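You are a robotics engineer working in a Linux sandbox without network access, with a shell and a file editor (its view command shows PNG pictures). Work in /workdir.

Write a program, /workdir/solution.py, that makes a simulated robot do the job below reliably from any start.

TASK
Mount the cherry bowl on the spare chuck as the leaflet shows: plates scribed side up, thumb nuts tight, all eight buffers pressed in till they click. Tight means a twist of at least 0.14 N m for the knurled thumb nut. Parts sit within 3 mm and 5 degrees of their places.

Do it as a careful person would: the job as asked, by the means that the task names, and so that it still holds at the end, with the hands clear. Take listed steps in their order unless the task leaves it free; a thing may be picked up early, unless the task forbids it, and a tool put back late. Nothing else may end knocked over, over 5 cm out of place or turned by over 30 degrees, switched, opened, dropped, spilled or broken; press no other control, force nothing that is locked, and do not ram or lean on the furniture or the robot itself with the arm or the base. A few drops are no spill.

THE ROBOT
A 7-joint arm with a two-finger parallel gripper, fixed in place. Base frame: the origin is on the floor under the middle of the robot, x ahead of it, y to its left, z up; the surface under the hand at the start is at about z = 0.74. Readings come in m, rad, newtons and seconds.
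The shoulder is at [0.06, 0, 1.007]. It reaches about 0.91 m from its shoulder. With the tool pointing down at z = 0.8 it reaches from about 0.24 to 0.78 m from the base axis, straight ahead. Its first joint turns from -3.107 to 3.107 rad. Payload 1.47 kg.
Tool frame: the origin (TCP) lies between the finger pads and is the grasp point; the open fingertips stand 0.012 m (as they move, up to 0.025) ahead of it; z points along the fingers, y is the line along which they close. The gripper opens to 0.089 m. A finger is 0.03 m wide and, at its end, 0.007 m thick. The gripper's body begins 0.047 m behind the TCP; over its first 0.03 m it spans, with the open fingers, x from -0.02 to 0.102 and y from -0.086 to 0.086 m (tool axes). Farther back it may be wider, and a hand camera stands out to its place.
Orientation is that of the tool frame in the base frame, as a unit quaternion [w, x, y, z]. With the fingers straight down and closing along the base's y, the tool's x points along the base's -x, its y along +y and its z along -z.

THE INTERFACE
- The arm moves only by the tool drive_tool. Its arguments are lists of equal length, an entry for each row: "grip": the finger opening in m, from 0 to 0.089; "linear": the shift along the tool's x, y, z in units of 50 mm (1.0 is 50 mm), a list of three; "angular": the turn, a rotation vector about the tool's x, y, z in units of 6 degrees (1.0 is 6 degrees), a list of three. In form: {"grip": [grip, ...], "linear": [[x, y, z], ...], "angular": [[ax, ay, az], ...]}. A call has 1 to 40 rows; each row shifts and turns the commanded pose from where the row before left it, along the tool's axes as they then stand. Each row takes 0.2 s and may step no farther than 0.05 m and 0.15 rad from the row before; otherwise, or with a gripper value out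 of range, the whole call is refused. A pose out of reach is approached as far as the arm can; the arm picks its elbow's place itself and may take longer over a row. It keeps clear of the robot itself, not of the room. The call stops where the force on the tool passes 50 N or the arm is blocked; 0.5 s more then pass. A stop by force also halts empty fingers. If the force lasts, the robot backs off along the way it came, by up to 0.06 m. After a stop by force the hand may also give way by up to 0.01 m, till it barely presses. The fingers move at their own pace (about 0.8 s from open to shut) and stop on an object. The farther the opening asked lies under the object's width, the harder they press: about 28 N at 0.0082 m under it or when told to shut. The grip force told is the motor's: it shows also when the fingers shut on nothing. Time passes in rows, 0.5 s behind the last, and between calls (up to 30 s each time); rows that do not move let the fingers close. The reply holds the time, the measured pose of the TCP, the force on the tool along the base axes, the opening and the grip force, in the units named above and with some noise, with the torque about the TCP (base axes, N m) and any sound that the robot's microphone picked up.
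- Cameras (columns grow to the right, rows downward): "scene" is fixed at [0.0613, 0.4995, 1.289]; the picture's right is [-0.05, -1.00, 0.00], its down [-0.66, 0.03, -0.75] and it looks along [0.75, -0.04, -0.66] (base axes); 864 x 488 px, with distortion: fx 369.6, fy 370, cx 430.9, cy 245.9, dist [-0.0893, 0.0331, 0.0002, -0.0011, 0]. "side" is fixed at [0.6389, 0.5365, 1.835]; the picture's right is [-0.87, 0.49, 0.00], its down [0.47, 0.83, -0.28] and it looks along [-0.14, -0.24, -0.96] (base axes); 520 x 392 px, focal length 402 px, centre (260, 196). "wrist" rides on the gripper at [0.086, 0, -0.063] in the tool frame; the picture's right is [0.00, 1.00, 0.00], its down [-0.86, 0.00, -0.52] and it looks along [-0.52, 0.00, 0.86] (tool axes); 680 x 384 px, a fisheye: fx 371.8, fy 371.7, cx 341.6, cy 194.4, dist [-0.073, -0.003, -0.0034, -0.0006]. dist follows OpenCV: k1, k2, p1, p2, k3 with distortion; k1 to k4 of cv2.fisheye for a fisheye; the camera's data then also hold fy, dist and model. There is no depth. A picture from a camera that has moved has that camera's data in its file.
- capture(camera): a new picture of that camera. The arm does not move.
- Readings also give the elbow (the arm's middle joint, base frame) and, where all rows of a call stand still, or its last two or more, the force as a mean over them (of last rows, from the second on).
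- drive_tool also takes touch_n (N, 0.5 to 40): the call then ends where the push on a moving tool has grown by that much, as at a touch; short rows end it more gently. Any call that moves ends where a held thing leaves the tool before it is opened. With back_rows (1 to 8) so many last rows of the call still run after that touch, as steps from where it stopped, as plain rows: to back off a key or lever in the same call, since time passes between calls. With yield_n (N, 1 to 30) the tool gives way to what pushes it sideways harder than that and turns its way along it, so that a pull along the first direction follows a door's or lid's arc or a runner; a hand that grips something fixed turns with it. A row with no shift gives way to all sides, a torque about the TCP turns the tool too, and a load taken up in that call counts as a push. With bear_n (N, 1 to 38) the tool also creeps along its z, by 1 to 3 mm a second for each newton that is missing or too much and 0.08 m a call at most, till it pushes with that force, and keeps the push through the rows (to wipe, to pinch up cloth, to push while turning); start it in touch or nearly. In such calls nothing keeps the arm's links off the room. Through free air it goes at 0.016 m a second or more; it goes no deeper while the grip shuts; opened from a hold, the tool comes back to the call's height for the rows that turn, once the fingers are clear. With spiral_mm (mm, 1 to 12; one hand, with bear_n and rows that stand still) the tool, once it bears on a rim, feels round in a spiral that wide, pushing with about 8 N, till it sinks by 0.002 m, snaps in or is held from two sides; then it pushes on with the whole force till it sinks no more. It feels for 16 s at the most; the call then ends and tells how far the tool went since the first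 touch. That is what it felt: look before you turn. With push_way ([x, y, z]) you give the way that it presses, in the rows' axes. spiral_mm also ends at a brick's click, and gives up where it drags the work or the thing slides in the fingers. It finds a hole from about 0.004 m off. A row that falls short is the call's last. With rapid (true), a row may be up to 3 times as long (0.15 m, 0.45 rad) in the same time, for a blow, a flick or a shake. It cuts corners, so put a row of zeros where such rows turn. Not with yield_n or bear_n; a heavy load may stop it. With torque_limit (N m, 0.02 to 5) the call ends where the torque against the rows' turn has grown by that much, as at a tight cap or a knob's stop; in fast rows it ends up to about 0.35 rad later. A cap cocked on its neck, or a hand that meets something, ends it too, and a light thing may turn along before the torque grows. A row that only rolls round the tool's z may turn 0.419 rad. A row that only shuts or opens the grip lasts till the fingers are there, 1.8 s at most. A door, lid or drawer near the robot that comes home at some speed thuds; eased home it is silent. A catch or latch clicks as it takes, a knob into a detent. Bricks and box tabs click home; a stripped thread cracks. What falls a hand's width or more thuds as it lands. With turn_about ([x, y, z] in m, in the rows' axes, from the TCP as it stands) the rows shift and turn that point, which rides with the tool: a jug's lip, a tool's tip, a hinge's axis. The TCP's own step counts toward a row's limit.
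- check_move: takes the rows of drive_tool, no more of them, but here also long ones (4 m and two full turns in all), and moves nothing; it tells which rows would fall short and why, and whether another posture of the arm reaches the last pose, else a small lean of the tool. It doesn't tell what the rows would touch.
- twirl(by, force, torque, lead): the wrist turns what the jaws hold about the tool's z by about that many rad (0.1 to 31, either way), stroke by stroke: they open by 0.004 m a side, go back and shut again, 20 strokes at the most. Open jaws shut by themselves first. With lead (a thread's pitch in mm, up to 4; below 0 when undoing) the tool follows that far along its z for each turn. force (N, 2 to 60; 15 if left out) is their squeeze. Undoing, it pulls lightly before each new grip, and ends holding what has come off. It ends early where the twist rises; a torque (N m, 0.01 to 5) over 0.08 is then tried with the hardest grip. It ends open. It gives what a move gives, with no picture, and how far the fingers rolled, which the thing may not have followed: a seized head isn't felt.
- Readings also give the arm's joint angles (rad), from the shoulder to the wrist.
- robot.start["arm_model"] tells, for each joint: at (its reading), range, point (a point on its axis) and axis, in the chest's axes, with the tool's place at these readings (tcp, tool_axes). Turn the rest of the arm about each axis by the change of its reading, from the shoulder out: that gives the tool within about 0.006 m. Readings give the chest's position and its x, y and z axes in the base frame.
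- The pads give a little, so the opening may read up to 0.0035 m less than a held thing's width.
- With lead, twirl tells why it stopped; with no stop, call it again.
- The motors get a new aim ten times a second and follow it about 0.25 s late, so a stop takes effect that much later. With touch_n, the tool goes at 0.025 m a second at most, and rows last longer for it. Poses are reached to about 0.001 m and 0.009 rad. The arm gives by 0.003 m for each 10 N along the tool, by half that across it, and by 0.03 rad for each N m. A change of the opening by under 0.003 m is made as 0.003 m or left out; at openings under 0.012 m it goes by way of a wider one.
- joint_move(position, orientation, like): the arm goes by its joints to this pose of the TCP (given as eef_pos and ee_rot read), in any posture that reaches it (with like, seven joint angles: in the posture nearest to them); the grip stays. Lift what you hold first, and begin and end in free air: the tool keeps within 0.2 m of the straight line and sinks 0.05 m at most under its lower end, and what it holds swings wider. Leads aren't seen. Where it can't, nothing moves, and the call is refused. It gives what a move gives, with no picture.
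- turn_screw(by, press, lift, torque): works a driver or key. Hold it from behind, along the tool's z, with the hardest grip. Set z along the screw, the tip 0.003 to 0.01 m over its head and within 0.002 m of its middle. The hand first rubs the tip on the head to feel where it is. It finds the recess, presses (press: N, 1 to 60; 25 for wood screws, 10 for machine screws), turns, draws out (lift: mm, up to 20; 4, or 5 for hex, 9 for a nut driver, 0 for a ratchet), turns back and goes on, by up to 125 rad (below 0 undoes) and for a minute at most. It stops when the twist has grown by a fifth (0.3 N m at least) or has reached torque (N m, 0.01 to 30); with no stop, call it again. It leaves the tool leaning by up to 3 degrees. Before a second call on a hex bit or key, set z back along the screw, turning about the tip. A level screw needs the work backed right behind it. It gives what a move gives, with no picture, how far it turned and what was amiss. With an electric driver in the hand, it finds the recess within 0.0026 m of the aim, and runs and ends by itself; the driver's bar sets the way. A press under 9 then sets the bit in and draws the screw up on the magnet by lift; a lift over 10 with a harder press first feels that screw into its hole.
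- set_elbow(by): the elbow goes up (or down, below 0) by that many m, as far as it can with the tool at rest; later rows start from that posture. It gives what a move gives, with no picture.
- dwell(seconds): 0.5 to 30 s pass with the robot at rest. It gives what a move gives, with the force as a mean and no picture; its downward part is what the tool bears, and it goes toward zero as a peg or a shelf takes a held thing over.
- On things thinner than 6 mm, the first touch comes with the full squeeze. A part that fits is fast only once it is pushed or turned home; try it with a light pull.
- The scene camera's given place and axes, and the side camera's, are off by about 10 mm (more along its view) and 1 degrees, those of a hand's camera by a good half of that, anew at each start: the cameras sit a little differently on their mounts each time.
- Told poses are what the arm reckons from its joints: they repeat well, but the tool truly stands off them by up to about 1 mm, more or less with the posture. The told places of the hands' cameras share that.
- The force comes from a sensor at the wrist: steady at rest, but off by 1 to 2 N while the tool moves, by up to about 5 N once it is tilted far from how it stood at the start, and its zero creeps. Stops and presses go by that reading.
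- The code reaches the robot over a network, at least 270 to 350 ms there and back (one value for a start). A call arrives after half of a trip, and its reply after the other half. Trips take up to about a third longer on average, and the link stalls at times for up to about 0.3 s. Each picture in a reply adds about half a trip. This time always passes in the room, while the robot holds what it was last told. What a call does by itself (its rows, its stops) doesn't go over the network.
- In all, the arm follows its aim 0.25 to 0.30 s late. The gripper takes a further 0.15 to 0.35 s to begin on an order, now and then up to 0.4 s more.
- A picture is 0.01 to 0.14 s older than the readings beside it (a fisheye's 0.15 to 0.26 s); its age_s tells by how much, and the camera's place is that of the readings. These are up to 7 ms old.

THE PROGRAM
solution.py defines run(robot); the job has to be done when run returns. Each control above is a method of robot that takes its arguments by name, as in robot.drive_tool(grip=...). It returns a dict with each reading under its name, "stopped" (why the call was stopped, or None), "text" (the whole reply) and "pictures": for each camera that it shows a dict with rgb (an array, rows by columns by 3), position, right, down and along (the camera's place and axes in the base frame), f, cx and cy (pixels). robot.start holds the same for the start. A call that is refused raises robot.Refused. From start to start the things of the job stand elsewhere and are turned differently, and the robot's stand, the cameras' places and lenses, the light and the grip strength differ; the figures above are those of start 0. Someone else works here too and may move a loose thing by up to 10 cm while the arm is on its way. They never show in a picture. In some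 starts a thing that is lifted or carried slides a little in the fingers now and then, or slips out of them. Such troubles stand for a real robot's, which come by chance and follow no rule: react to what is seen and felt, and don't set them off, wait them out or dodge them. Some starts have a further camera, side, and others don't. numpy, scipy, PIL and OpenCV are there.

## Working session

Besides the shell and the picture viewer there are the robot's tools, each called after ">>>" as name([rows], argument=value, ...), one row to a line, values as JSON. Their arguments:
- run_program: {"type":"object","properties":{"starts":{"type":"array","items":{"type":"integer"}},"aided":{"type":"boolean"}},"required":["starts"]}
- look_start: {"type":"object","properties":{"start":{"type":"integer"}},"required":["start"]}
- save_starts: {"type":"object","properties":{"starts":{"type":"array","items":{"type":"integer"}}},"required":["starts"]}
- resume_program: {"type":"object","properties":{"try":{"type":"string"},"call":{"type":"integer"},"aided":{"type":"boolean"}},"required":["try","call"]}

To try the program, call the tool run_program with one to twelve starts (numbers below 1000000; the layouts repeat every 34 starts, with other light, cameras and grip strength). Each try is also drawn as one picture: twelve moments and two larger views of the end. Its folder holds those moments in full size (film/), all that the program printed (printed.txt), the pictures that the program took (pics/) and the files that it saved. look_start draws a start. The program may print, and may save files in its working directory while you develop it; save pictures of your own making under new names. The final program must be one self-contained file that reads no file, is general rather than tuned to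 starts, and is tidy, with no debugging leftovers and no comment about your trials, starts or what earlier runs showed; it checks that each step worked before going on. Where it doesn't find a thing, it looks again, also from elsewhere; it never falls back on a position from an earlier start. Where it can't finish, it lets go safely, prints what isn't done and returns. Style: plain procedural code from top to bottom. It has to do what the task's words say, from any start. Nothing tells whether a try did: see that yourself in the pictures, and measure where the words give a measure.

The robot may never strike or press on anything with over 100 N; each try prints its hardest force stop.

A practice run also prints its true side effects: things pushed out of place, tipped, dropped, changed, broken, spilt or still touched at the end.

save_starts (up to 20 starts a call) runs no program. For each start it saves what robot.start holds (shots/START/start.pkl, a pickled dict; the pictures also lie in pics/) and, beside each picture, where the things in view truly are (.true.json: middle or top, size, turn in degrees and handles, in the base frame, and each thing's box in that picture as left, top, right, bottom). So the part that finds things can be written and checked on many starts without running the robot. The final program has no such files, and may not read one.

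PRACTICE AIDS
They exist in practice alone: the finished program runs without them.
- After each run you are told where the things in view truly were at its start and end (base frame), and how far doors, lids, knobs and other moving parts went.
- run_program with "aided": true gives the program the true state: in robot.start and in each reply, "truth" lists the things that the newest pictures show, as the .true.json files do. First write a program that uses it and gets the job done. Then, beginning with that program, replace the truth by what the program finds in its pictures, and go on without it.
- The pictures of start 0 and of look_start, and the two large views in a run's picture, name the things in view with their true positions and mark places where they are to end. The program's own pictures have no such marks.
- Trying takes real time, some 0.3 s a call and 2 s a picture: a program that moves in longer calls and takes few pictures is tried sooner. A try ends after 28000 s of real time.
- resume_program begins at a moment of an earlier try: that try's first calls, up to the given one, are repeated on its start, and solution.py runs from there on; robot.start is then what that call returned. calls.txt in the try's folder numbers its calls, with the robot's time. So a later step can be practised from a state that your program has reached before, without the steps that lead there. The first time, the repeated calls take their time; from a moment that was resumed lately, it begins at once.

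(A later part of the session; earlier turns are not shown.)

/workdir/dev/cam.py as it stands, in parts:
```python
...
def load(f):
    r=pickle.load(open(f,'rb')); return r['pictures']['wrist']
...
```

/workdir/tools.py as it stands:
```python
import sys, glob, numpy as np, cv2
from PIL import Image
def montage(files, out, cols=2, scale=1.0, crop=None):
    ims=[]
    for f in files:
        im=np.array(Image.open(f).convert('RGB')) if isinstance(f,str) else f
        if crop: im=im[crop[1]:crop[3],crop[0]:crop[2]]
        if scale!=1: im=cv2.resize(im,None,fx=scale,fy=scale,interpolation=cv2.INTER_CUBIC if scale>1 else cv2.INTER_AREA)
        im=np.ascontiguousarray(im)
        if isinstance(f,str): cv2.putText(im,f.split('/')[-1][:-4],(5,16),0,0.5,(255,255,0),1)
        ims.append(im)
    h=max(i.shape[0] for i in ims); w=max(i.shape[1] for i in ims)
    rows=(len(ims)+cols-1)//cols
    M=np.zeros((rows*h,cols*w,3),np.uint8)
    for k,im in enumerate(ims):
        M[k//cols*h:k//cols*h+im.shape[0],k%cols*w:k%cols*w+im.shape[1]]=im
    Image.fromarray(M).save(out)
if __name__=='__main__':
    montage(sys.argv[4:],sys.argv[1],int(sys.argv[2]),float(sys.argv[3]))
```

```bash
cd /workdir; cat parts/50_find.py parts/60_survey.py
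```

```text
# ---------------------------------------------------------------- finding things in a picture

def colours(view, pixels=None):
    """Masks of the colours that tell the things apart, of the whole picture or at the given pixels."""
    free, red, blue, light = (view[key] if pixels is None else sample(view[key], pixels)
                              for key in ("free", "red", "blue", "light"))
    grey = (red > 0.2) & (red < 0.55) & (np.abs(blue) < 0.2)
    masks = {"bench": (red < 0.17) & (blue > -0.15), "grey": grey, "dark": grey & (light < -0.05),
             "pale": grey & (light > -0.2), "orange": red > 0.95, "brass": (blue < -0.55) & (red < 0.85),
             "cherry": (red > 0.66) & (red < 0.98) & (blue < -0.15) & (blue > -0.52),
             "wood": (red > 0.4) & (red < 0.72) & (blue < -0.22) & (blue > -0.6), "seen": free > 0.99}
    return {name: (mask & masks["seen"]).astype(np.float32) for name, mask in masks.items()}


def share(image, mask):
    """The image's mean under the mask, for each place of the mask."""
    return cv2.filter2D(image, -1, (mask / mask.sum()).astype(np.float32), borderType=cv2.BORDER_CONSTANT)


def patch(half, step, yaw=0.0):
    """Coordinates, along and across yaw, of the cells of a square mask."""
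    x, y = np.meshgrid(*2 * [np.arange(-round(half / step), round(half / step) + 1) * step])
    return x * np.cos(yaw) + y * np.sin(yaw), y * np.cos(yaw) - x * np.sin(yaw)


def level_map(view, height, step, half=0.4):
    """The picture's colours laid out on a level above the bench, and the place of each cell."""
    middle = on_level(view, [view["cx"], view["cy"]], BENCH + height)
    x, y = patch(half, step)
    places = middle + np.stack([x, y, 0 * x], -1)
    return colours(view, project(view, places)), places


def peaks(scores, yaws, places, least, spacing, most):
    """The best (score, pose) pairs from one score map for each yaw."""
    best, which, found = np.max(scores, 0), np.argmax(scores, 0), []
    while len(found) < most and best.max() > least:
        at = np.unravel_index(best.argmax(), best.shape)
        found.append((best[at], flat(*places[at], yaws[which[at]])))
        best[np.linalg.norm(places - places[at], axis=2) < spacing] = -9
    return found


def spot_chuck(view):
    """Score and rough pose of what looks most like the chuck's dark cross of jaws."""
    maps, places = level_map(view, JAW_HEIGHT, 2 * MM)
    r = np.hypot(*patch(0.09, 2 * MM))
    around = np.minimum(share(maps["bench"], (r > 0.072) & (r < 0.09)), 0.6) + share(maps["grey"], r < 0.04)
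    yaws, scores = np.arange(0, 90, 5) * DEG, []
    for yaw in yaws:
        across, along = np.sort(np.abs(patch(0.09, 2 * MM, yaw)), 0)
        jaws = (along > 0.019) & (along < 0.066) & (across < 0.014)
        gaps = ((across > 0.018) & (r < 0.07)) | ((along > 0.072) & (r < 0.085))
        scores.append(around + share(maps["dark"], jaws) - share(maps["dark"], gaps))
    return peaks(scores, yaws, places, -9, 0.1, 1)[0]


def guess_plates(view):
    maps, places = level_map(view, PLATE_THICK, 2.5 * MM)
    yaws, scores = np.arange(0, 360, 8) * DEG, []
    for yaw in yaws:
        x, y = patch(0.072, 2.5 * MM, yaw)
        r = np.hypot(x + 0.055, y)
        outside = np.max([r - PLATE_OUTER, PLATE_INNER - r, (np.abs(y) - x - 0.055) / np.sqrt(2)], 0)
        scores.append(share(maps["pale"], outside < 0) - share(maps["pale"], (outside > 0.002) & (outside < 0.012)))
    return [T @ pose((-0.055, 0, -PLATE_THICK)) for _, T in peaks(scores, yaws, places, 0.42, 0.04, 8)]


def guess_round(view, colour, height, radius, least, most):
    """Discs of one colour, on a level above the bench, with little of that colour round them."""
    maps, places = level_map(view, height, radius / 9)
    r = np.hypot(*patch(1.5 * radius, radius / 9)) / radius
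    score = share(maps[colour], r < 0.9) - 0.7 * share(maps[colour], (r > 1.15) & (r < 1.5))
    return [moved(T, -height * UP) for _, T in peaks([score], [0], places, least, 1.6 * radius, most)]


def lying(place, yaw):
    """Pose of a buffer on its side, with its rubber's middle over place and its top toward yaw."""
    return flat(place[0], place[1], BENCH + 0.009, yaw) @ pose((-0.011, 0, 0), (0, np.pi / 2, 0))


def guess_buffers(view):
    """Orange patches, each explained by the lying buffer whose rubber and pin cover it best."""
    masks = colours(view)
    orange = masks["orange"].copy()
    steel = masks["seen"] - np.maximum(masks["bench"], masks["orange"]) - masks["wood"] / 2
    rubber = np.array([r * way(a) + z * UP for r, z in PROFILES["buffer"] for a in np.arange(12) * np.pi / 6])
    pin = grid([-0.002, 0.002], [-0.002, 0.002], [-0.0085, -0.001])
    found = []
    for guess in guess_round(view, "orange", 0.009, 0.0105, 0.3, 14):
        middle = project(view, guess[:3, 3] + 0.009 * UP)
        size = int(0.036 * view["f"] / np.linalg.norm(guess[:3, 3] - camera_pose(view)[:3, 3]))
        corner = np.round(middle) - size
        window = [cv2.getRectSubPix(m, (2 * size + 1,) * 2, np.round(middle).tolist()) for m in (orange, steel)]
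        best = (0.35, None)
        for yaw in np.arange(0, 360, 10) * DEG:
            T = lying(guess[:3, 3], yaw)
            body, tip = (covered(project(view, apply(T, points)) - corner, window[0].shape) for points in (rubber, pin))
            rim = cv2.dilate(body, np.ones((size // 12 * 2 + 3,) * 2)) - body
            bare = tip * (1 - body)
            score = share(window[0], body) - 0.6 * share(window[0], rim)
            if bare.any():
                score += 0.3 * bare.sum() / tip.sum() * (share(window[1], bare) - 0.4)
            score[np.hypot(*patch(size, 1)) > size / 4.5] = 0
            _, top, _, at = cv2.minMaxLoc(score)
            if top > best[0]:
                best = (top, lying(on_level(view, middle + at - size, BENCH + 0.009), yaw))
        if best[1] is not None:
            found.append(best[1])
            orange *= 1 - covered(project(view, apply(best[1], rubber)), orange.shape)
    return found


def covered(pixels, shape):
    """Mask of the pixels' convex hull."""
    return cv2.fillConvexPoly(np.zeros(shape, np.float32), cv2.convexHull(np.int32(np.round(pixels * 16))), 1, shift=4)


def guesses(view, kind):
    if kind == "plate":
        return guess_plates(view)
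    if kind == "buffer":
        return guess_buffers(view)
    return guess_round(view, *{"nut": ("brass", 0.013, 0.011, 0.35, 8), "plug": ("dark", 0.07, 0.014, 0.6, 4),
                               "bowl": ("cherry", 0.015, 0.062, 0.5, 2)}[kind])


def middle_of(thing):
    return apply(thing["T"], {"plate": (0.055, 0, 0.006), "nut": (0, 0, 0.007), "buffer": (0, 0, 0.011),
                              "plug": (0, 0, 0.055), "bowl": (0, 0, 0.05)}[thing["kind"]])


# ---------------------------------------------------------------- getting to know the bench

def begin(robot):
    """Takes the arm's model and the wrist camera's told mount from the start. Returns the first view."""
    start, picture = robot.start, robot.start["pictures"]["wrist"]
    state["model"] = {key: np.array(value, float) for key, value in start["arm_model"].items()}
    state["model"]["chest"] = np.array(start["chest position"])
    axes = np.array([picture["right"], picture["down"], picture["along"]]).T
    camera = pose(picture["position"], Rotation.from_matrix(axes).as_rotvec())
    state.update(now=start, held=None, grip=OPEN, clicks=0, mount=inverse(read_pose(start)) @ camera, things=[])
    add("column", flat(*state["model"]["point"][0][:2], BENCH))
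    return make_view(picture, tool(), start["finger_gap"])


def add(kind, T):
    state["things"].append({"kind": kind, "T": T, "seat": None, "range": 1.0, "troubles": 0})
    return state["things"][-1]


def forget(thing):
    state["things"] = [other for other in state["things"] if other is not thing]


def every(*kinds):
    return [thing for thing in state["things"] if thing["kind"] in kinds]


def find_chuck(robot, view):
    """Sweeps the camera, high over the benches, till a second look from above confirms the chuck."""
    shoulder, ahead = state["model"]["point"][0], bearing(tool()[:3, 3])
    for turn in (None, 0, -25, 25, -50, 50, -80, 80, -110, 110):
        if turn is not None:
            side = wrap(ahead + turn * DEG)
            view = look_at(robot, apply(flat(*shoulder[:2], BENCH, side), (0.5, 0, JAW_HEIGHT)), 0.37, side, (30, 40))
        score, T = spot_chuck(view) if view else (0, None)
        if score > 1.75:
            view = look_at(robot, T[:3, 3], 0.37, bearing(T[:3, 3]), (30, 40, 50))
            score, T = spot_chuck(view) if view else (0, None)
            if score > 1.9:
                side = bearing(T[:3, 3])
                state["bench"] = flat(*T[:2, 3], BENCH, side + wrap(yaw_of(T) - side, np.pi / 2))
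                add("chuck", moved(state["bench"], JAW_HEIGHT * UP))
                return view
    raise Failed("the chuck was not found")


def leaflet_outline():
    low, rise = np.array([0, LEAFLET_HALF, 0.001]), 0.2 * np.array([np.sin(LEAFLET_LEAN), 0, np.cos(LEAFLET_LEAN)])
    other = low * [1, -1, 1]
    return np.concatenate([line(low, other, (1, 0, 0), 40), line(low, low + rise, (0, -1, 0), 15),
                           line(other, other + rise, (0, 1, 0), 15)], 1)


def find_leaflet(robot):
    """Finds the edges of the leaflet that leans behind the chuck."""
    outline, bench = leaflet_outline(), state["bench"]
    points, inward = outline[0, ::3], outline[2, ::3]
    frames = [bench @ flat(x, y, 0, yaw) for x, y, yaw in
              grid(np.arange(0.1, 0.32, 0.005), np.arange(-0.12, 0.12, 0.006), np.arange(-12, 12.1, 2) * DEG)]
    for side in (0, 0.1, -0.1):
        view = look_at(robot, apply(bench, (0.17, side, 0)), 0.43, yaw_of(bench), (30, 40, 50))
        if view is None:
            continue
        inside, outside = (project(view, np.array([apply(T, points + d * inward) for T in frames]))
                           for d in (0.005, -0.005))
        scores = (colours(view, inside)["grey"] * colours(view, outside)["bench"]).mean(1)
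        if scores.max() > 0.4:
            T = frames[scores.argmax()]
            x, _ = fit([view], lambda x, _: (placed(T @ flat(x[0], x[1], 0, x[2]), outline), None), np.zeros(3),
                       (0.005, 0.005, 0.02), "r")
            add("leaflet", T @ flat(x[0], x[1], 0, x[2]))
            return
    raise Failed("the leaflet's stand was not made out")


def look_round_chuck(robot):
    """Views of the chuck from all sides, near and far, upright and tilted, in the picture's middle and off it."""
    chuck, views = every("chuck")[0], []
    ahead = bearing(chuck["T"][:3, 3])
    for yaw, tilt, distance, aside in ((0, 45, 0.2, 0.04), (50, 0, 0.17, -0.045), (100, 30, 0.22, 0.05),
                                       (145, 0, 0.16, -0.035), (0, 0, 0.16, -0.04), (-50, 25, 0.16, 0.045),
                                       (-100, 0, 0.22, -0.05), (-145, 15, 0.16, 0.035)):
        target = chuck["T"][:3, 3] + aside * way(ahead + (yaw + 90) * DEG)
        views.append(look_at(robot, target, distance, ahead + yaw * DEG, (tilt, tilt - 10, tilt + 10), chuck))
    return [view for view in views if view]


def calibrate(views):
    """Finds the chuck's exact pose and the camera's true mount together."""
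    chuck, told = every("chuck")[0], state["mount"]
    rough = chuck["T"]
    spots = [(view, *spot_chuck(view)) for view in views]
    spots = [(view, T) for view, score, T in spots if score > 1.7 and apart(T[:3, 3], rough[:3, 3]) < 0.04]
    if len(spots) < 5:
        raise Failed("the chuck was not seen well enough")
    spread = np.array([0.01, 0.01, 0.05, 0.006, 0.006, 0.006, 0.012, 0.012, 0.012])

    def poses(x):
        return rough @ flat(x[0], x[1], 0, x[2]), told @ pose(x[3:6], x[6:])

    def errors(x):
        T, mount = poses(x)
        return np.concatenate([(project(view, T[:3, 3], mount) - project(view, spot[:3, 3])) / 3 for view, spot in spots]
                              + [[wrap(yaw_of(spot) - yaw_of(T), np.pi / 2) / 0.04 for _, spot in spots], x / spread])

    def model(x, view):
        T, mount = poses(x)
        return placed(T, chuck_outline(view, rough)), mount

    near = least_squares(errors, np.zeros(9), x_scale=spread, loss="soft_l1").x
    x, score = fit([view for view, _ in spots], model, near, spread, "g", (10, 8, 5, 3, 2, 2))
    if score < 0.45:
        raise Failed("the camera could not be calibrated on the chuck")
    chuck["T"], state["mount"] = poses(x)


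def spot_rack(view):
    """Score and pose of what looks most like the wooden rack."""
    maps, places = level_map(view, 0.018, 3 * MM)
    yaws, scores = np.arange(0, 180, 4) * DEG, []
    for yaw in yaws:
        x, y = np.abs(patch(0.12, 3 * MM, yaw))
        outside = np.maximum(x - RACK_SIZE[0], y - RACK_SIZE[1])
        scores.append(share(maps["wood"], outside < 0) - share(maps["wood"], (outside > 0) & (outside < 0.012)))
    score, T = peaks(scores, yaws, places, -9, 0.1, 1)[0]
    return score * on_bench(T[:3, 3]), moved(T, -0.018 * UP)


def on_bench(place):
    """Whether a place lies on the job's own bench."""
    x, y, _ = apply(inverse(state["bench"]), place)
    return -0.3 < x < 0.36 and -0.52 < y < 0.58


def in_sight(view, point, hiding):
    """Whether a point is in the picture, with no finger and none of these solids before it."""
    eye = camera_pose(view)[:3, 3]
    sight = np.linspace(point, eye, 60)
    return (sample(view["free"], project(view, point + grid([-0.008, 0.008], [-0.008, 0.008], [0]))).min() > 0.99
            and distances(sight, hiding, False).min() > 0)


def note(view):
    """Brings the list of loose things up to date with a view. Returns those that it shows."""
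    eye, shown = camera_pose(view)[:3, 3], []
    fixed = obstacles(*loose(*COUNTS), state["held"])
    for kind in COUNTS:
        for guess in guesses(view, kind) if free_seats(kind) else []:
            found = {"kind": kind, "T": guess}
            if not on_bench(middle_of(found)) or not in_sight(view, middle_of(found), fixed):
                continue
            found["T"], score = fit_resting(view, kind, guess, (4, 2.5, 2))
            if score < LEAST_SCORE[kind]:
                continue
            middle = middle_of(found)
            found["range"] = np.linalg.norm(middle - eye) ** 2 / (eye[2] - middle[2]) / score
            same = [thing for thing in loose(kind) if apart(middle_of(thing), middle) < SPACING[kind]]
            thing = min(same, key=lambda other: apart(middle_of(other), middle)) if same else add(kind, guess)
            if found["range"] < 1.2 * thing["range"] or apart(middle_of(thing), middle) > 0.02 * found["range"]:
                thing.update(found)
            shown.append(thing)
    for thing in loose(*COUNTS):
        spots = project(view, middle_of(thing) + grid([-0.003, 0.003], [-0.003, 0.003], [0]))
        if not any(thing is other for other in shown) and colours(view, spots)["bench"].min() > 0:
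            forget(thing)
    return shown


def loose(*kinds):
    return [thing for thing in every(*kinds) if thing["seat"] is None and thing is not state["held"]]


def survey(robot, turn=None):
    """Looks over the whole bench. Returns the views."""
    views = []
    for x, y in ((-0.11, -0.3), (0.13, -0.3), (0.13, 0), (-0.11, 0), (-0.11, 0.33), (0.13, 0.33)):
        spot = apply(state["bench"], (x, y, 0))
        view = look_at(robot, spot, 0.33, None if turn is None else bearing(spot) + turn)
        if view:
            note(view)
            views.append(view)
    return views


def find_rack(robot, views):
    for turn in (0, 1.5, None):
        score, T, view = max(((*spot_rack(view), view) for view in views), key=lambda spot: spot[0])
        if score > 0.5:
            add("rack", fit_resting(view, "rack", T, (6, 3, 2))[0])
            return
        views = survey(robot, turn)


def inspect(robot, thing):
    """Looks closely at a thing, if need be from another side too. Forgets it and returns False if it is not there."""
    yaw = None
    for distance in (0.19, 0.24):
        thing["range"] = np.inf
        view = look_at(robot, middle_of(thing), distance, yaw, (15, 30, 45, 55), thing)
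        if view and any(thing is other for other in note(view)):
            return True
        if not any(thing is other for other in state["things"]):
            break
        yaw = yaw_of(tool()) + np.pi / 2
    forget(thing)
    return False
```

```bash
cd /workdir; cat parts/70_grasp.py parts/80_handle.py parts/90_job.py
```

```text
# ---------------------------------------------------------------- choosing a grasp

def seat_pose(kind, k):
    """Where the k-th part of a kind belongs."""
    chuck = every("chuck")[0]["T"]
    if kind == "plate":
        return chuck @ flat(0, 0, 0, k * np.pi / 2)
    if kind == "nut":
        return seat_pose("plate", k) @ pose(plate_holes()[0])
    if kind == "buffer":
        return seat_pose("plate", k // 2) @ pose(plate_holes()[2 + k % 2])
    return chuck @ pose((0, 0, PLATE_THICK if kind == "bowl" else BORE_FLOOR))


def free_seats(kind):
    return [k for k in range(COUNTS[kind]) if all(thing["seat"] != k for thing in every(kind))]


def pinch(place, yaw, tilt, width):
    """Tool pose at which the fingers, shut to width, reach down to place: by the middle of their ends
    when upright, by their lower corners when tilted."""
    T = hand((0, 0, 0), yaw, tilt)
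    tip = apply(T, (-0.015 * np.clip(tilt / (30 * DEG), -1, 1), 0, tip_reach(width)))
    tip[2] = apply(T, (-0.015 * np.sign(tilt), 0, tip_reach(width)))[2]
    return moved(T, place - tip)


def pinches(thing, final):
    """Ways to pinch a thing where it lies: place, yaw, tilt, width, the twist that the pads will give it, and a
    cost. The final ones allow it to be put on its seat; the others do for moving it."""
    kind, T = thing["kind"], thing["T"]
    tilts = np.array([0] if final else [0, -20, 15, 30, 45, 55]) * DEG
    if kind == "plate":
        return [(apply(T, 0.0538 * way(off) + 0.0015 * UP), yaw_of(T) + off + side, tilt, 0.0604, 0, 3 * abs(off) + abs(tilt))
                for off in np.array([0] if final else [0, -12, 12]) * DEG for side in (-np.pi / 2, np.pi / 2)
                for tilt in tilts]
    if kind == "buffer":
        to_pin, low = np.arctan2(-T[1, 2], -T[0, 2]), -0.0075 * UP
        if final:
            return [(apply(T, (0, 0, along)) + low, to_pin, tilt * DEG, 0.018, 0, cost)
                    for tilt, along, cost in ((64, 0.0125, 0.05), (58, 0.0135, 0), (52, 0.0155, 0.1), (45, 0.018, 0.3))]
        across = [(apply(T, (0, 0, along)) + low, to_pin + side + twist, tilt, 0.018, twist,
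                   abs(tilt) + 50 * abs(along - 0.01) + 3 * abs(twist))
                  for along, twist in ((0.01, 0), (0.002, 0), (0.018, 0), (0.01, 0.35), (0.01, -0.35))
                  for side in (0, np.pi) for tilt in tilts]
        return across + [(apply(T, (0, 0, 0.0065)) + low + aside * way(to_pin + side), to_pin + side, tilt, 0.031, 0,
                          0.6 + abs(tilt) + 50 * abs(aside))
                         for side in (-np.pi / 2, np.pi / 2) for tilt in tilts for aside in (0, -0.01, 0.01)
                         if tilt == 0 or aside == 0]
    width, low = {"nut": (0.022, 0.003), "plug": (0.028, 0.05), "bowl": (0.044, 0.0485)}[kind]
    return [(T[:3, 3] + low * UP, yaw, tilt, width, 0, abs(tilt)) for yaw in np.arange(0, 360, 15) * DEG for tilt in tilts]


def grasps(thing, final, solid_list):
    """The grasps that are in reach and clear, best first."""
    ways, found = pinches(thing, final), []
    for width, twisted in {(one[3], one[4] != 0) for one in ways}:
        for spare, extra in ((0.014, 0), (0.007, 0.8)):
            opening = width + spare + 0.008 * twisted
            options = [{"tool": pinch(*one[:4]), "width": width, "opening": opening, "twist": one[4], "cost": one[5] + extra}
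                       for one in ways if (one[3], one[4] != 0) == (width, twisted)]
            paths = [[moved(option["tool"], rise * UP) for rise in (0, 0.04)] for option in options]
            for option, cost in zip(options, rate(paths, hand_points(opening, False), 0.001, solid_list)):
                if cost < np.inf:
                    found.append({**option, "cost": option["cost"] + cost})
    return sorted(found, key=lambda option: option["cost"])


def seating(thing, in_hand, opening):
    """The best free seat for a thing held like this: its number and the thing's pose there; None if there is none."""
    kind = thing["kind"]
    short = 0.0046 if kind == "buffer" else 0.0005
    spins = [0] if kind == "plate" else np.arange(0, 360, 15) * DEG
    options = [(k, seat_pose(kind, k) @ flat(0, 0, 0, spin)) for k in free_seats(kind) for spin in spins]
    paths = [[moved(T @ inverse(in_hand), rise * UP) for rise in (short, 0.03)] for _, T in options]
    costs = rate(paths, hand_points(opening, False), 0.0003, obstacles(thing))
    return options[costs.argmin()] if costs.min() < np.inf else None


def final_grasp(thing):
    """A grasp with which a thing can go straight to a seat, or None."""
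    for grasp in grasps(thing, True, obstacles(thing))[:4]:
        if seating(thing, inverse(grasp["tool"]) @ thing["T"], grasp["opening"]):
            return grasp
    return None


def resting_place(thing, in_hand, opening):
    """A pose on a free part of the bench, near by, where a thing held like this can be put and taken up well."""
    others, chuck = obstacles(thing), every("chuck")[0]["T"][:3, 3]
    middle, size = middle_of(thing), {"plate": 0.06, "bowl": 0.064}.get(thing["kind"], 0.015)
    spots = apply(state["bench"], grid(np.arange(-0.18, 0.17, 0.03), np.arange(-0.39, 0.43, 0.03), [0.005]))
    reach = np.linalg.norm((spots - state["model"]["point"][0])[:, :2], axis=1)
    room = distances(spots, others) - size
    good = (room > 0.02) & (reach > 0.3) & (reach < 0.66) & (np.linalg.norm((spots - chuck)[:, :2], axis=1) > 0.135 + size)
    costs = 3 * np.linalg.norm(spots - middle, axis=1) + 4 * np.abs(reach - 0.5) - 15 * np.minimum(room, 0.06)
    order = [k for k in np.argsort(costs) if good[k]]
    for batch in (order[:8], order[8:40:2], order[40::4]):
        options = [(costs[k], flat(*spots[k, :2], 0, yaw) @ moved(thing["T"], -middle * [1, 1, 0]))
                   for k in batch for yaw in np.arange(0, 360, 20) * DEG]
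        if not options:
            continue
        paths = [[T @ inverse(in_hand)] for _, T in options]
        totals = [cost for cost, _ in options] + rate(paths, hand_points(opening, False), 0.004, others)
        for k in np.argsort(totals)[:(totals < np.inf).sum()][:60]:
            there = {**thing, "T": options[k][1]}
            for grasp in grasps(there, True, others)[:2]:
                if grasp["cost"] < 1 and seating(thing, inverse(grasp["tool"]) @ there["T"], grasp["opening"]):
                    return there["T"]
    return None


# ---------------------------------------------------------------- taking and putting

def push_down(robot, force, rows=8, **options):
    """Bears straight down with a force for a moment."""
    return drive(robot, [], rest=rows, bear_n=force, push_way=(-tool()[2, :3]).tolist(), **options)


def above(goal):
    return tool()[2, 3] - goal[2, 3]


def rise(robot, height, grip=None):
    drive(robot, [moved(tool(), height * UP)], grip)


def check_grip(robot):
    """Looks at the held thing, and corrects its pose in the hand."""
    thing, view = state["held"], snap(robot)
    T = tool() @ thing["in_hand"]
    if thing["kind"] == "plate":
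        found, score = fit_part(view, "plate", T, (0.003, 0.001, 0.002, 0.01, 0.04, 0.06), (12, 6, 3, 2), tool())
    else:
        found, score = fit_part(view, thing["kind"], T, (0.003, 0.001, 0, 0, 0, 0), (12, 6, 3, 2), tool())
    LOG("grip", thing["kind"], (inverse(tool()) @ found - thing["in_hand"])[:3, 3] * 1000, turn_of(inverse(T) @ found) / DEG, score)
    if score > 0.35:
        thing["in_hand"] = inverse(tool()) @ found


def pick(robot, thing, grasp):
    """Takes a thing up, after a last look at it from right above."""
    travel(robot, moved(grasp["tool"], 0.035 * UP), grasp["opening"])
    found, score = fit_resting(snap(robot), thing["kind"], thing["T"], (8, 4, 2))
    shift = apart(middle_of({**thing, "T": found}), middle_of(thing))
    LOG("hover", thing["kind"], shift * 1000, score)
    if score < 0.3 or shift > 4 * MM:
        raise Setback("the %s is not where it was" % thing["kind"])
    goal, thing["T"] = found @ inverse(thing["T"]) @ grasp["tool"], found
    if drive(robot, [goal], touch_n=4) and above(goal) > 2 * MM:
        raise Setback("the fingers met something on their way down")
    drive(robot, [], 0, rest=1)
    drive(robot, [], rest=2)
    if abs(state["now"]["finger_gap"] - grasp["width"]) > 0.004:
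        drive(robot, [], grasp["opening"], rest=1)
        raise Setback("the fingers did not shut on the %s" % thing["kind"])
    middle = middle_of(thing)
    thing["T"] = moved(flat(0, 0, 0, grasp["twist"]) @ moved(found, -middle), middle)
    thing.update(in_hand=inverse(tool()) @ thing["T"], grasp=grasp)
    thing["in_hand"][1, 3] = (inverse(goal) @ thing["T"])[1, 3]
    state["held"] = thing
    rise(robot, 0.035)
    check_grip(robot)


def release(robot, T, seat=None):
    """Opens the fingers and draws the hand up, leaving the held thing at T."""
    thing, state["held"] = state["held"], None
    thing.update(T=T, seat=seat, range=np.inf)
    drive(robot, [], thing["grasp"]["opening"], rest=1)
    rise(robot, 0.045)


def set_down(robot):
    """Puts the held thing on a free part of the bench."""
    thing = state["held"]
    T = resting_place(thing, inverse(thing["grasp"]["tool"]) @ thing["T"], thing["grasp"]["opening"])
    if T is None:
        T = thing["T"]
    goal = T @ inverse(thing["T"]) @ thing["grasp"]["tool"]
    travel(robot, moved(goal, 0.018 * UP))
    drive(robot, [moved(goal, -0.002 * UP)], step=0.003, touch_n=2)
    release(robot, T)


def drag(robot, thing):
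    """Slides a thing that cannot be pinched to where there is more room, under the shut fingertips."""
    kind, middle = thing["kind"], middle_of(thing)
    top = {"plate": PLATE_THICK, "nut": 0.014, "buffer": 0.018}.get(kind)
    if top is None:
        return False
    others, points, outline = obstacles(thing), hand_points(0), outline_points(kind)
    options = []
    for heading in np.arange(0, 360, 20) * DEG:
        step = 0.02 * way(heading)
        room = clearance([moved(thing["T"], k * step) for k in range(4)], outline, others)
        nearer = np.cos(heading - bearing(middle))
        if room[1:].min() > min(room[0], 0.003) and on_bench(middle + 7 * step):
            place = middle * [1, 1, 0] + (BENCH + top) * UP + (0.015 if kind == "plate" else 0) * way(heading)
            rolls = abs(np.cross(way(heading), thing["T"][:3, 2])[2])
            options += [(nearer * (apart(middle, state["model"]["point"][0]) - 0.5) * 8 - 30 * min(room[3], 0.05) + tilt + rolls,
                         pinch(place, yaw, tilt, 0), 3 * step)
                        for tilt in np.array([0, 20, 35, 50]) * DEG for yaw in np.arange(0, 360, 30) * DEG]
    if not options:
        return False
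    costs = [cost for cost, _, _ in options] + rate([[T, moved(T, 0.03 * UP), moved(T, shift)] for _, T, shift in options],
                                                    points, 0.001, others)
    if costs.min() == np.inf:
        return False
    _, start, shift = options[costs.argmin()]
    travel(robot, moved(start, 0.025 * UP), 0)
    if not drive(robot, [moved(start, -0.003 * UP)], step=0.003, touch_n=2) or above(start) > 0.004:
        raise Setback("the fingertips did not find the %s" % kind)
    push_down(robot, 5, 4)
    drive(robot, [moved(tool(), shift)], step=0.004, bear_n=5, push_way=(-tool()[2, :3]).tolist())
    rise(robot, 0.04)
    thing["T"] = moved(thing["T"], shift)
    return True


def move_aside(robot, thing):
    """Brings a thing to where it can be taken as it must be. Returns False if there is no way to."""
    options = grasps(thing, False, obstacles(thing))
    if not options:
        return drag(robot, thing)
    pick(robot, thing, options[min(thing["troubles"] // 2, len(options) - 1)])
    set_down(robot)
    return True


# ---------------------------------------------------------------- seating the parts

def insert(robot, T, start, depth):
    """Lowers the held thing toward its pose T, from a start height, till it is no more than depth above it.
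    Returns the tool's pose at which it would be home."""
    thing = state["held"]
    travel(robot, moved(T @ inverse(thing["in_hand"]), start * UP))
    for _ in range(3):
        check_grip(robot)
        goal = T @ inverse(thing["in_hand"])
        drive(robot, [moved(goal, (start - 0.004) * UP)], rest=3)
        drive(robot, [moved(goal, -0.003 * UP)], step=0.003, touch_n=4)
        LOG("touch", (tool() - goal)[:3, 3] * 1000)
        push_down(robot, 5, yield_n=1.5)
        LOG("bear", (tool() - goal)[:3, 3] * 1000)
        if above(goal) > depth:
            push_down(robot, 8, 5, spiral_mm=4)
            LOG("spiral", (tool() - goal)[:3, 3] * 1000)
        if above(goal) <= depth:
            return goal
        rise(robot, start - above(goal) + 0.002)
    raise Setback("the %s would not go in" % thing["kind"])


def look_seated(robot, kind, T, spread):
    """How far, by a picture, the part is from the pose T; infinite if it is not seen there."""
    found, score = fit_part(snap(robot), kind, T, spread, (8, 4, 2))
    LOG("seated", kind, (found - T)[:3, 3] * 1000, turn_of(inverse(T) @ found) / DEG, score)
    return np.linalg.norm((found - T)[:3, 3]) if score > 0.3 else np.inf


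def seat_plate(robot, k, T):
    insert(robot, T, 0.032, 0.0025)
    release(robot, T, k)
    look_seated(robot, "plate", T, (0.001, 0.001, 0.002, 0.02, 0.02, 0.02))


def seat_nut(robot, k, T):
    thing = state["held"]
    goal = insert(robot, T, 0.02, 0.0074)
    state["held"] = None
    thing.update(T=T, seat=k)
    for _ in range(4):
        state["now"] = robot.twirl(by=24, force=15, torque=0.22, lead=1.0)
        if state["now"]["stopped"]:
            break
    LOG("nut", (tool() - goal)[:3, 3] * 1000)
    rise(robot, 0.04, thing["grasp"]["opening"])
    look_seated(robot, "nut", T, (0.0005, 0.0005, 0.004, 0, 0, 0))


def seat_buffer(robot, k, T):
    thing, clicks = state["held"], state["clicks"]
    insert(robot, T, 0.02, 0.0055)
    release(robot, T, k)
    look_seated(robot, "buffer", T, (0.001, 0.001, 0.004, 0.1, 0.1, 0))
    options = [pinch(apply(T, (0, 0, 0.022)), yaw, 0, 0) for yaw in np.arange(0, 360, 15) * DEG]
    goal = options[rate([[option] for option in options], hand_points(0), 0.002, obstacles(thing)).argmin()]
    travel(robot, moved(goal, 0.016 * UP), 0)
    drive(robot, [moved(goal, -0.003 * UP)], step=0.003, touch_n=3)
    LOG("top", (tool() - goal)[:3, 3] * 1000)
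    for force in (15, 26, 38):
        push_down(robot, force, 8)
        LOG("press", force, (tool() - goal)[:3, 3] * 1000, state["clicks"] - clicks)
        if state["clicks"] > clicks:
            break
    else:
        drive(robot, [moved(tool(), -0.005 * UP)], step=0.0005, touch_n=9)
        LOG("press more", (tool() - goal)[:3, 3] * 1000, state["clicks"] - clicks)
    rise(robot, 0.045)
    look_seated(robot, "buffer", T, (0.0003, 0.0003, 0.004, 0, 0, 0))


def seat_plug(robot, k, T):
    goal = insert(robot, T, 0.03, 0.003)
    push_down(robot, 15, yield_n=2)
    LOG("press", (tool() - goal)[:3, 3] * 1000)
    push_down(robot, 1, 4, yield_n=1)
    release(robot, T, k)
    look_seated(robot, "plug", T, (0.001, 0.001, 0.004, 0, 0, 0))


def seat_bowl(robot, k, T):
    goal = insert(robot, T, 0.06, 0.003)
    push_down(robot, 15, yield_n=2)
    LOG("press", (tool() - goal)[:3, 3] * 1000)
    push_down(robot, 1, 4, yield_n=1)
    release(robot, T, k)
    look_seated(robot, "bowl", T, (0.002, 0.002, 0.004, 0, 0, 0))


# ---------------------------------------------------------------- the job

def recover(robot):
    """After a setback: the hand goes up, and what it still holds is put down on the bench."""
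    thing = state["held"]
    if thing and state["now"]["finger_gap"] < thing["grasp"]["width"] - 0.007:
        state["held"] = None
        forget(thing)
        spot = tool()[:3, 3] * [1, 1, 0] + BENCH * UP
        rise(robot, 0.03)
        view = look_at(robot, spot, 0.3)
        if view:
            note(view)
    else:
        rise(robot, 0.04)
        if thing:
            set_down(robot)


def keep_trying(robot, step, tries):
    """Repeats a step till it returns True, recovering from setbacks. Returns whether it came to that."""
    upset = False
    for _ in range(tries):
        try:
            if upset:
                recover(robot)
            upset = False
            CHECK(step.__name__)
            if step():
                return True
        except Setback as setback:
            LOG("SETBACK", setback)
            upset = True
    return False


def clear_round_chuck(robot):
    """Moves one of the parts away that the plates would shut in. Returns True when there are none left."""
    chuck = every("chuck")[0]["T"][:3, 3]
    limits = {"nut": 0.125, "buffer": 0.13, "plug": 0.14, "bowl": 0.16, "plate": 0.135}
    near = [thing for thing in loose(*COUNTS) if apart(middle_of(thing), chuck) < limits[thing["kind"]]
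            and thing["troubles"] < 4]
    if not near:
        return True
    thing = min(near, key=lambda one: (one["troubles"], not grasps(one, False, obstacles(one))))
    thing["troubles"] += 1
    if inspect(robot, thing):
        move_aside(robot, thing)
    return False


def mount_next(robot, kind, seat):
    """Takes one step toward having all parts of a kind seated. Returns True when they are."""
    if not free_seats(kind):
        return True
    if not loose(kind):
        state["searches"] = state.get("searches", 0) + 1
        survey(robot, 1.2 * (state["searches"] % 3 - 1))
        return False
    chuck = every("chuck")[0]["T"][:3, 3]
    thing = min(loose(kind), key=lambda one: (one["troubles"] // 2, not grasps(one, True, obstacles(one)),
                                              not grasps(one, False, obstacles(one)), apart(middle_of(one), chuck)))
    if not inspect(robot, thing):
        return False
    thing["troubles"] += 1
    grasp = final_grasp(thing)
    LOG("PART", kind, middle_of(thing), "direct" if grasp else "aside")
    if grasp is None:
        if not move_aside(robot, thing):
            LOG("NO WAY")
        return False
    pick(robot, thing, grasp)
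    place = seating(thing, thing["in_hand"], grasp["opening"])
    if place is None:
        raise Setback("the %s lies badly in the fingers" % kind)
    seat(robot, *place)
    return False


def assemble(robot):
    if not any(thing["seat"] is not None for thing in state["things"]):
        keep_trying(robot, lambda: clear_round_chuck(robot), 12)
    for kind, seat in (("plate", seat_plate), ("nut", seat_nut), ("buffer", seat_buffer), ("plug", seat_plug),
                       ("bowl", seat_bowl)):
        if not keep_trying(robot, lambda: mount_next(robot, kind, seat), 8 + 4 * COUNTS[kind]):
            raise Failed("%d of the %ss could not be seated" % (len(free_seats(kind)), kind))
    rise(robot, 0.06, OPEN)


def get_to_know(robot):
    view = find_chuck(robot, begin(robot))
    find_leaflet(robot)
    calibrate([view] + look_round_chuck(robot))
    find_rack(robot, survey(robot))
```

```bash
cd /workdir; cat dev/hooks.py dev/full.py dev/load.py dev/e8.py; cat S LL; cat dev/t9.py; ls; ls dev; ls runs 2>/dev/null | tail -30
```

```text
import pickle as _pk, time as _time, traceback as _tb, os as _os
_log = {"n": 0, "calls": 0}
_snap0, _drive0 = snap, drive
class Counted:
    def __init__(self, robot):
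        self._r = robot; self.start = robot.start; self.Refused = robot.Refused
    def __getattr__(self, name):
        f = getattr(self._r, name)
        def call(**k):
            _log["calls"] += 1
            r = f(**k)
            if name not in ("capture",):
                extra = [l[:200] for l in r["text"].split("\n") if not l.startswith(("stops so far", "time", "eef", "ee_", "contact", "moment", "finger_gap", "gripper", "joint", "elbow", "chest", "mean force"))]
                o = {a: (np.round(b, 3).tolist() if not isinstance(b, bool) else b) for a, b in k.items() if a not in ("grip", "linear", "angular")}
                LOG("  ", name[:5], len(k.get("grip", [])), o or "", r.get("eef_pos"), "F", r.get("contact_force"), "M", r.get("moment"), "gap", r.get("finger_gap"), r.get("gripper_force"), "q", np.round(r.get("joint angles", 0), 1).tolist(), extra or "")
            return r
        return call
def snap(robot):
    r = robot.capture(camera="wrist"); w = r["pictures"]["wrist"]
    _log["n"] += 1
    _pk.dump(dict(pic=w, tool=tool(), gap=state["now"]["finger_gap"], truth=r.get("truth"), mount=state["mount"], state=_plain()), open("v%03d.pkl" % _log["n"], "wb"))
    LOG("snap", _log["n"])
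    return make_view(w, tool(), state["now"]["finger_gap"])
def _plain():
    s = dict(state); s["now"] = {k: v for k, v in state["now"].items() if k != "pictures"}
    return s
def LOG(*a):
    with open("log.txt", "a") as f:
        print("%.0f #%d" % (state["now"]["time"], _log["calls"]), *[np.round(x, 4).tolist() if isinstance(x, (np.ndarray, float, np.floating)) else x for x in a], file=f)
def CHECK(name=""):
    _pk.dump(dict(state=_plain(), log=dict(_log)), open("c%04d.pkl" % _log["calls"], "wb")); LOG("CHECKPOINT", name)
def RESUME(robot, path):
    d = _pk.load(open(path, "rb")); state.update(clicks=0); state.update(d["state"]); _log.update(d["log"])
    if "eef_pos" in robot.start: state["now"] = robot.start
def run(robot):
    robot = Counted(robot)
    t0 = _time.time()
    try:
        if robot.start["time"] > 0:
            RESUME(robot, open("/workdir/dev/resume.txt").read().strip())
        else:
            get_to_know(robot)
            LOG("counts", {k: len(every(k)) for k in COUNTS})
        assemble(robot)
        print("done %.0f" % (_time.time() - t0))
    except Exception:
        print(_tb.format_exc()[-400:]); LOG(_tb.format_exc())
import pickle, glob, json, numpy as np, sys
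sys.path.insert(0,'/workdir')
import tools
np.set_printoptions(precision=4,suppress=True,linewidth=200)
exec(''.join(open(f).read() for f in sorted(glob.glob('/workdir/parts/*.py'))))
def told_camera(w):
    C=np.eye(4); C[:3,:3]=Rotation.from_matrix(np.array([w['right'],w['down'],w['along']]).T).as_matrix(); C[:3,3]=w['position']; return C
def read_pose(r):
    q=r['ee_rot']; return pose(r['eef_pos'],Rotation.from_quat(list(q[1:])+[q[0]]).as_rotvec())
def init(i):
    s=pickle.load(open(f'/workdir/shots/{i%34}/start.pkl','rb'))
    state.clear()
    state['model']={k:np.array(v,float) for k,v in s['arm_model'].items()}; state['model']['chest']=np.array(s['chest position'])
    state['mount']=inverse(read_pose(s))@told_camera(s['pictures']['wrist'])
    state['now']=s; state['things']=[]; state['held']=None; state['grip']=OPEN
    return s
def truth(i):
    T={}
    for c in ('scene','wrist','side'):
        for t in json.load(open(f'/workdir/shots/{i%34}/pics/000_{c}.true.json'))['things']:
            T[(t['name'],tuple(t['centre']))]=t
    return list(T.values())
def lv(run,n,keep=False):
    d=pickle.load(open(f'/workdir/runs/{run}/v{n:03d}.pkl','rb'))
    if not keep: state['mount']=d['mount']
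    v=make_view(d['pic'],d['tool'],d['gap']); v['d']=d; return v
def mont(run,ns,cols=3,scale=0.8,crop=None,out='/workdir/tmp/m.png'):
    ims=[]
    for n in ns:
        im=pickle.load(open(f'/workdir/runs/{run}/v{n:03d}.pkl','rb'))['pic']['rgb'].copy()
        if crop: im=np.ascontiguousarray(im[crop[1]:crop[3],crop[0]:crop[2]])
        cv2.putText(im,str(n),(5,20),0,0.6,(255,255,0),2); ims.append(im)
    tools.montage(ims,out,cols,scale)
def true_T(t):
    k=t['name'].split()[-1]; c=t['centre']; y=t['yaw']*DEG
    if k=='plate': return flat(c[0],c[1],BENCH,y)@pose((-0.0522,0,0))
    if k=='buffer': return lying(np.array(c)+0.0045*way(y),y)
    return flat(c[0],c[1],BENCH,0)
def ck(run,n=-1):
    d=pickle.load(open(sorted(glob.glob(f'/workdir/runs/{run}/c*.pkl'))[n],'rb')); state.clear(); state.update(d['state'])
def sv(run,n):
    d=pickle.load(open(f'/workdir/runs/{run}/v{n:03d}.pkl','rb')); state.clear(); state.update(d['state']); return lv(run,n)
def draw(v,P,s=3,col=(255,0,0),im=None):
    if im is None: im=cv2.resize(v['rgb'],None,fx=s,fy=s,interpolation=cv2.INTER_CUBIC)
    for u in project(v,np.asarray(P)): cv2.circle(im,(int((u[0]+0.5)*s*4),int((u[1]+0.5)*s*4)),4,col,-1,shift=2)
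    return im
def around(v,im,P,half,s=3):
    u=(project(v,np.asarray(P))+0.5)*s
    return cv2.getRectSubPix(im,(2*half*s,2*half*s),(float(u[0]),float(u[1])))
import json as _json
def run(robot):
    robot = Counted(robot)
    job = _json.load(open("/workdir/dev/drops.json"))
    RESUME(robot, job["ck"])
    chuck = every("chuck")[0]["T"]
    for i, (kind, x, y, height, yaw, speed) in enumerate(job["drops"]):
        try:
            cands = [t for t in loose(kind) if not t.get("used") and final_grasp(t)]
            if not cands: print("none", kind); continue
            thing = cands[0]; thing["used"] = True
            if not inspect(robot, thing): continue
            grasp = final_grasp(thing); pick(robot, thing, grasp)
            k, T = seating(thing, thing["in_hand"], grasp["opening"])
            if kind == "plate": T = chuck @ flat(0, 0, 0, yaw * DEG)
            T = moved(T, apply(chuck, (x, y, 0)) - middle_of({**thing, "T": T}))
            T = moved(T, (BENCH + height - apply(T, outline_points(kind))[:, 2].min()) * UP)
            goal = T @ inverse(thing["in_hand"])
            shift = -speed * 0.2 * way(np.arctan2(y, x))
            travel(robot, moved(goal, -3 * shift))
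            state["held"] = None; forget(thing)
            drive(robot, [moved(goal, k * shift) for k in (-2, -1, 0, 1, 2)], grasp["width"] + 0.012)
            rise(robot, 0.05)
            spot = apply(chuck, (x, y, -0.04))
            n0 = _log["n"]
            look_at(robot, spot, 0.33)
            tr = _pk.load(open("v%03d.pkl" % _log["n"], "rb"))["truth"]
            tr = [t for t in (tr["things"] if isinstance(tr, dict) else tr) if t["name"].endswith(kind)]
            tr = [t for t in tr if all(np.linalg.norm(middle_of(o) - t["centre"]) > 0.012 for o in every(kind))]
            t = min(tr, key=lambda t: apart(t["centre"], spot)) if tr else None
            if t: spot = np.array(t["centre"])
            side = bearing(spot)
            for turn in (0, 2, -2):
                look_at(robot, spot, 0.22, side + turn, (30, 40))
            print(i, kind, (x, y, height, speed), "views", n0 + 1, _log["n"], t and (np.round(np.array(t["centre"]) - chuck[:3, 3] * [1, 1, 0] - BENCH * UP, 3).tolist(), t["tilt"], t["yaw"]))
            if t: add(kind, moved(T, np.array(t["centre"]) - middle_of({**thing, "T": T})))["used"] = True
        except Setback as e:
            print(i, e); recover(robot)
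#!/usr/bin/env python3
import sys,glob,re,os
pats=sys.argv[1:] or [sorted(glob.glob('/workdir/runs/*'))[-1].split('/')[-1][:3]]
ds=[d for d in sorted(glob.glob('/workdir/runs/*')) if any((p.split('-')[0]<=os.path.basename(d)[:3]<=p.split('-')[-1]) for p in pats)]
for d in ds:
    if not os.path.exists(d+'/log.txt'): print(d,'no log'); continue
    L=open(d+'/log.txt').read().split('\n'); out=[]; n={'direct':0,'aside':0,'spiral':0}; sn=0
    for l in L:
        w=l.split()
        if len(w)<3: continue
        h=w[1]; nums=[float(x) for x in re.findall(r'-?\d+\.?\d*(?:e-\d+)?',' '.join(w[3:]))] if w[2] in('grip','seated','hover') else []
        if w[2]=='snap': sn=w[3]
        if w[2]=='PART': n[w[-1]]=n.get(w[-1],0)+1
        if w[2]=='spiral': n['spiral']+=1
        if w[2]=='counts':
            if re.findall(r'\d+',' '.join(w[3:]))!=['4','4','8','1','1']: out.append(' '.join(w[2:]))
        if w[2] in('SETBACK','NO','NOTE'): out.append(h+' v%s '%sn+' '.join(w[3 if w[2]!='NO' else 2:])[:90])
        if w[2]=='grip' and nums[-1]>0.35 and (max(map(abs,nums[:3]))>2.5 or max(map(abs,nums[3:6]))>3): out.append(h+' v%s grip %s %s'%(sn,w[3],[round(x,1) for x in nums]))
        if w[2]=='seated' and (nums[-1]<0.4 or max(map(abs,nums[:3]))>3): out.append(h+' v%s seated %s %s'%(sn,w[3],[round(x,1) for x in nums]))
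        if 'heard' in l and 'snap' not in l.split('heard')[1][:12]: out.append(h+' '+l[l.index('heard'):][:40])
        if 'passed its limit' in l or 'blocked' in l or 'out of reach' in l: out.append(h+' v%s '%sn+l[l.index("['") if "['" in l else l.index('["') if '["' in l else 0:][:90]) if w[2]!='SETBACK' else 0
        if 'Error' in l or 'Failed' in l and 'raise' not in l: out.append(l[:150])
    last=[l for l in L if re.match(r'\d+ #',l)][-1].split()
    print(os.path.basename(d),last[0],last[1],n,open(d+'/printed.txt').read().strip().split('\n')[-1][:80] if os.path.exists(d+'/printed.txt') else '')
    m=int(os.environ.get('N',8))
    for o in out[:m]: print('     ',o)
    if len(out)>m: print('      ... %d more'%(len(out)-m))
#!/bin/bash
# LL run from to
d=$(ls -d /workdir/runs/$1* | tail -1)
sed -e 's/; the commanded pose[^]]*//' -e 's/ M \[[^]]*\]//' -e 's/: the force on the tool changed by as much as was asked/ TOUCH/' -e "s/, 'push_way': \[[^]]*\]//" -e 's/  */ /g' $d/log.txt | { [ -n "$Q" ] && cat || sed -e 's/ q \[[^]]*\]//'; } | awk -v a=$2 -v b=$3 '{split($2,n,"#"); if (n[2]>=a && n[2]<=b) print}' | grep -v CHECKP | cut -c1-${W:-200}
exec(open('/workdir/dev/load.py').read())
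import time
CH=pickle.load(open('dev/chucks.pkl','rb'))
CH[19]=flat(0.5042,0.1124,BENCH); CH[27]=flat(0.5544,-0.0383,BENCH)
def world(i):
    init(i); B=CH[i].copy(); B[2,3]=BENCH; state['bench']=B
    add('column',flat(0.06,0,BENCH)); add('chuck',moved(B,JAW_HEIGHT*UP)); add('leaflet',B@flat(0.19,0,0)); add('rack',B@flat(0.08,-0.234,0))
    for t in truth(i): add(t['name'].split()[-1],true_T(t))
def job(i):
    world(i); out=[]; t0=time.time(); n=[0,0,0]
    for th in loose(*COUNTS):
        if final_grasp(th): n[0]+=1; continue
        gs=grasps(th,False,obstacles(th)); m=middle_of(th); b=apply(inverse(state['bench']),m)
        if gs:
            n[1]+=1
            if resting_place(th,inverse(gs[0]['tool'])@th['T'],gs[0]['opening']) is None: out.append('NOPLACE '+th['kind'])
            continue
        n[2]+=1; out.append('%s r%.2f b(%.2f,%.2f)'%(th['kind'],apart(m,(0.06,0)),b[0],b[1]))
    return '%d %s %.0fs %s'%(i,n,time.time()-t0,' | '.join(out))
if __name__=='__main__':
    from multiprocessing import Pool
    for r in Pool().imap(job,[i for i in range(34) if i in CH]): print(r)
L
LL
S
build.sh
dev
parts
pics
runs
shots
solution.py
start0
tmp
tools.py
cam.py
chucks.pkl
drops.json
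e1.py
e2.py
e3.py
e4.py
e5.py
e6.py
e7.py
e8.py
full.py
hooks.py
load.py
resume.txt
stats.py
t1.py
t2.py
t3.py
t4.py
t5.py
t6.py
t7.py
t8.py
t9.py
004_start0
005_start0
006_start0
006_start24
006_start30
006_start8
007_start0
007_start19
007_start27
007_start8
008_start0
009_start0
010_start0
011_start0
012_start0
013_start0
014_start0
015_start0
016_start0
017_start0
018_start1
018_start2
018_start3
018_start4
018_start5
018_start6
019_start6
020_start1
021_start1
022_start1
```

View /workdir/start0/pics/000_scene.png

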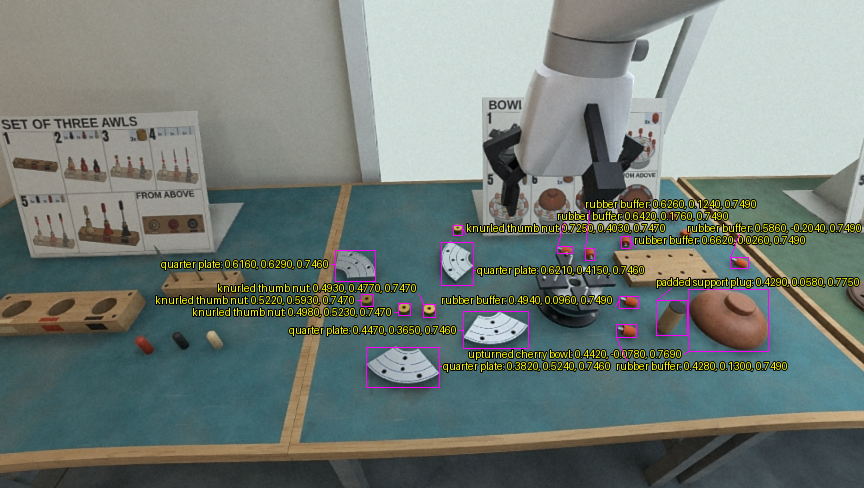

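```bash
cd /workdir; cat tools.py | head -30; cat > tmp/a.py <<'E'
exec(open('/workdir/dev/load.py').read())
ims=[]
for run,ns in (('022_start1',[21,22,28,29,30]),('021_start1',[55,62,63]),('020_start1',[64,74]),('018_start3',[157]),('018_start5',[72])):
    for n in ns:
        im=pickle.load(open(f'/workdir/runs/{run}/v{n:03d}.pkl','rb'))['pic']['rgb'].copy()
        cv2.putText(im,run+' %d'%n,(5,20),0,0.6,(255,255,0),2); ims.append(im)
tools.montage(ims,'/workdir/tmp/m.png',3,0.75)
E
python3 tmp/a.py
```

```text
import sys, glob, numpy as np, cv2
from PIL import Image
def montage(files, out, cols=2, scale=1.0, crop=None):
    ims=[]
    for f in files:
        im=np.array(Image.open(f).convert('RGB')) if isinstance(f,str) else f
        if crop: im=im[crop[1]:crop[3],crop[0]:crop[2]]
        if scale!=1: im=cv2.resize(im,None,fx=scale,fy=scale,interpolation=cv2.INTER_CUBIC if scale>1 else cv2.INTER_AREA)
        im=np.ascontiguousarray(im)
        if isinstance(f,str): cv2.putText(im,f.split('/')[-1][:-4],(5,16),0,0.5,(255,255,0),1)
        ims.append(im)
    h=max(i.shape[0] for i in ims); w=max(i.shape[1] for i in ims)
    rows=(len(ims)+cols-1)//cols
    M=np.zeros((rows*h,cols*w,3),np.uint8)
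    for k,im in enumerate(ims):
        M[k//cols*h:k//cols*h+im.shape[0],k%cols*w:k%cols*w+im.shape[1]]=im
    Image.fromarray(M).save(out)
if __name__=='__main__':
    montage(sys.argv[4:],sys.argv[1],int(sys.argv[2]),float(sys.argv[3]))
```

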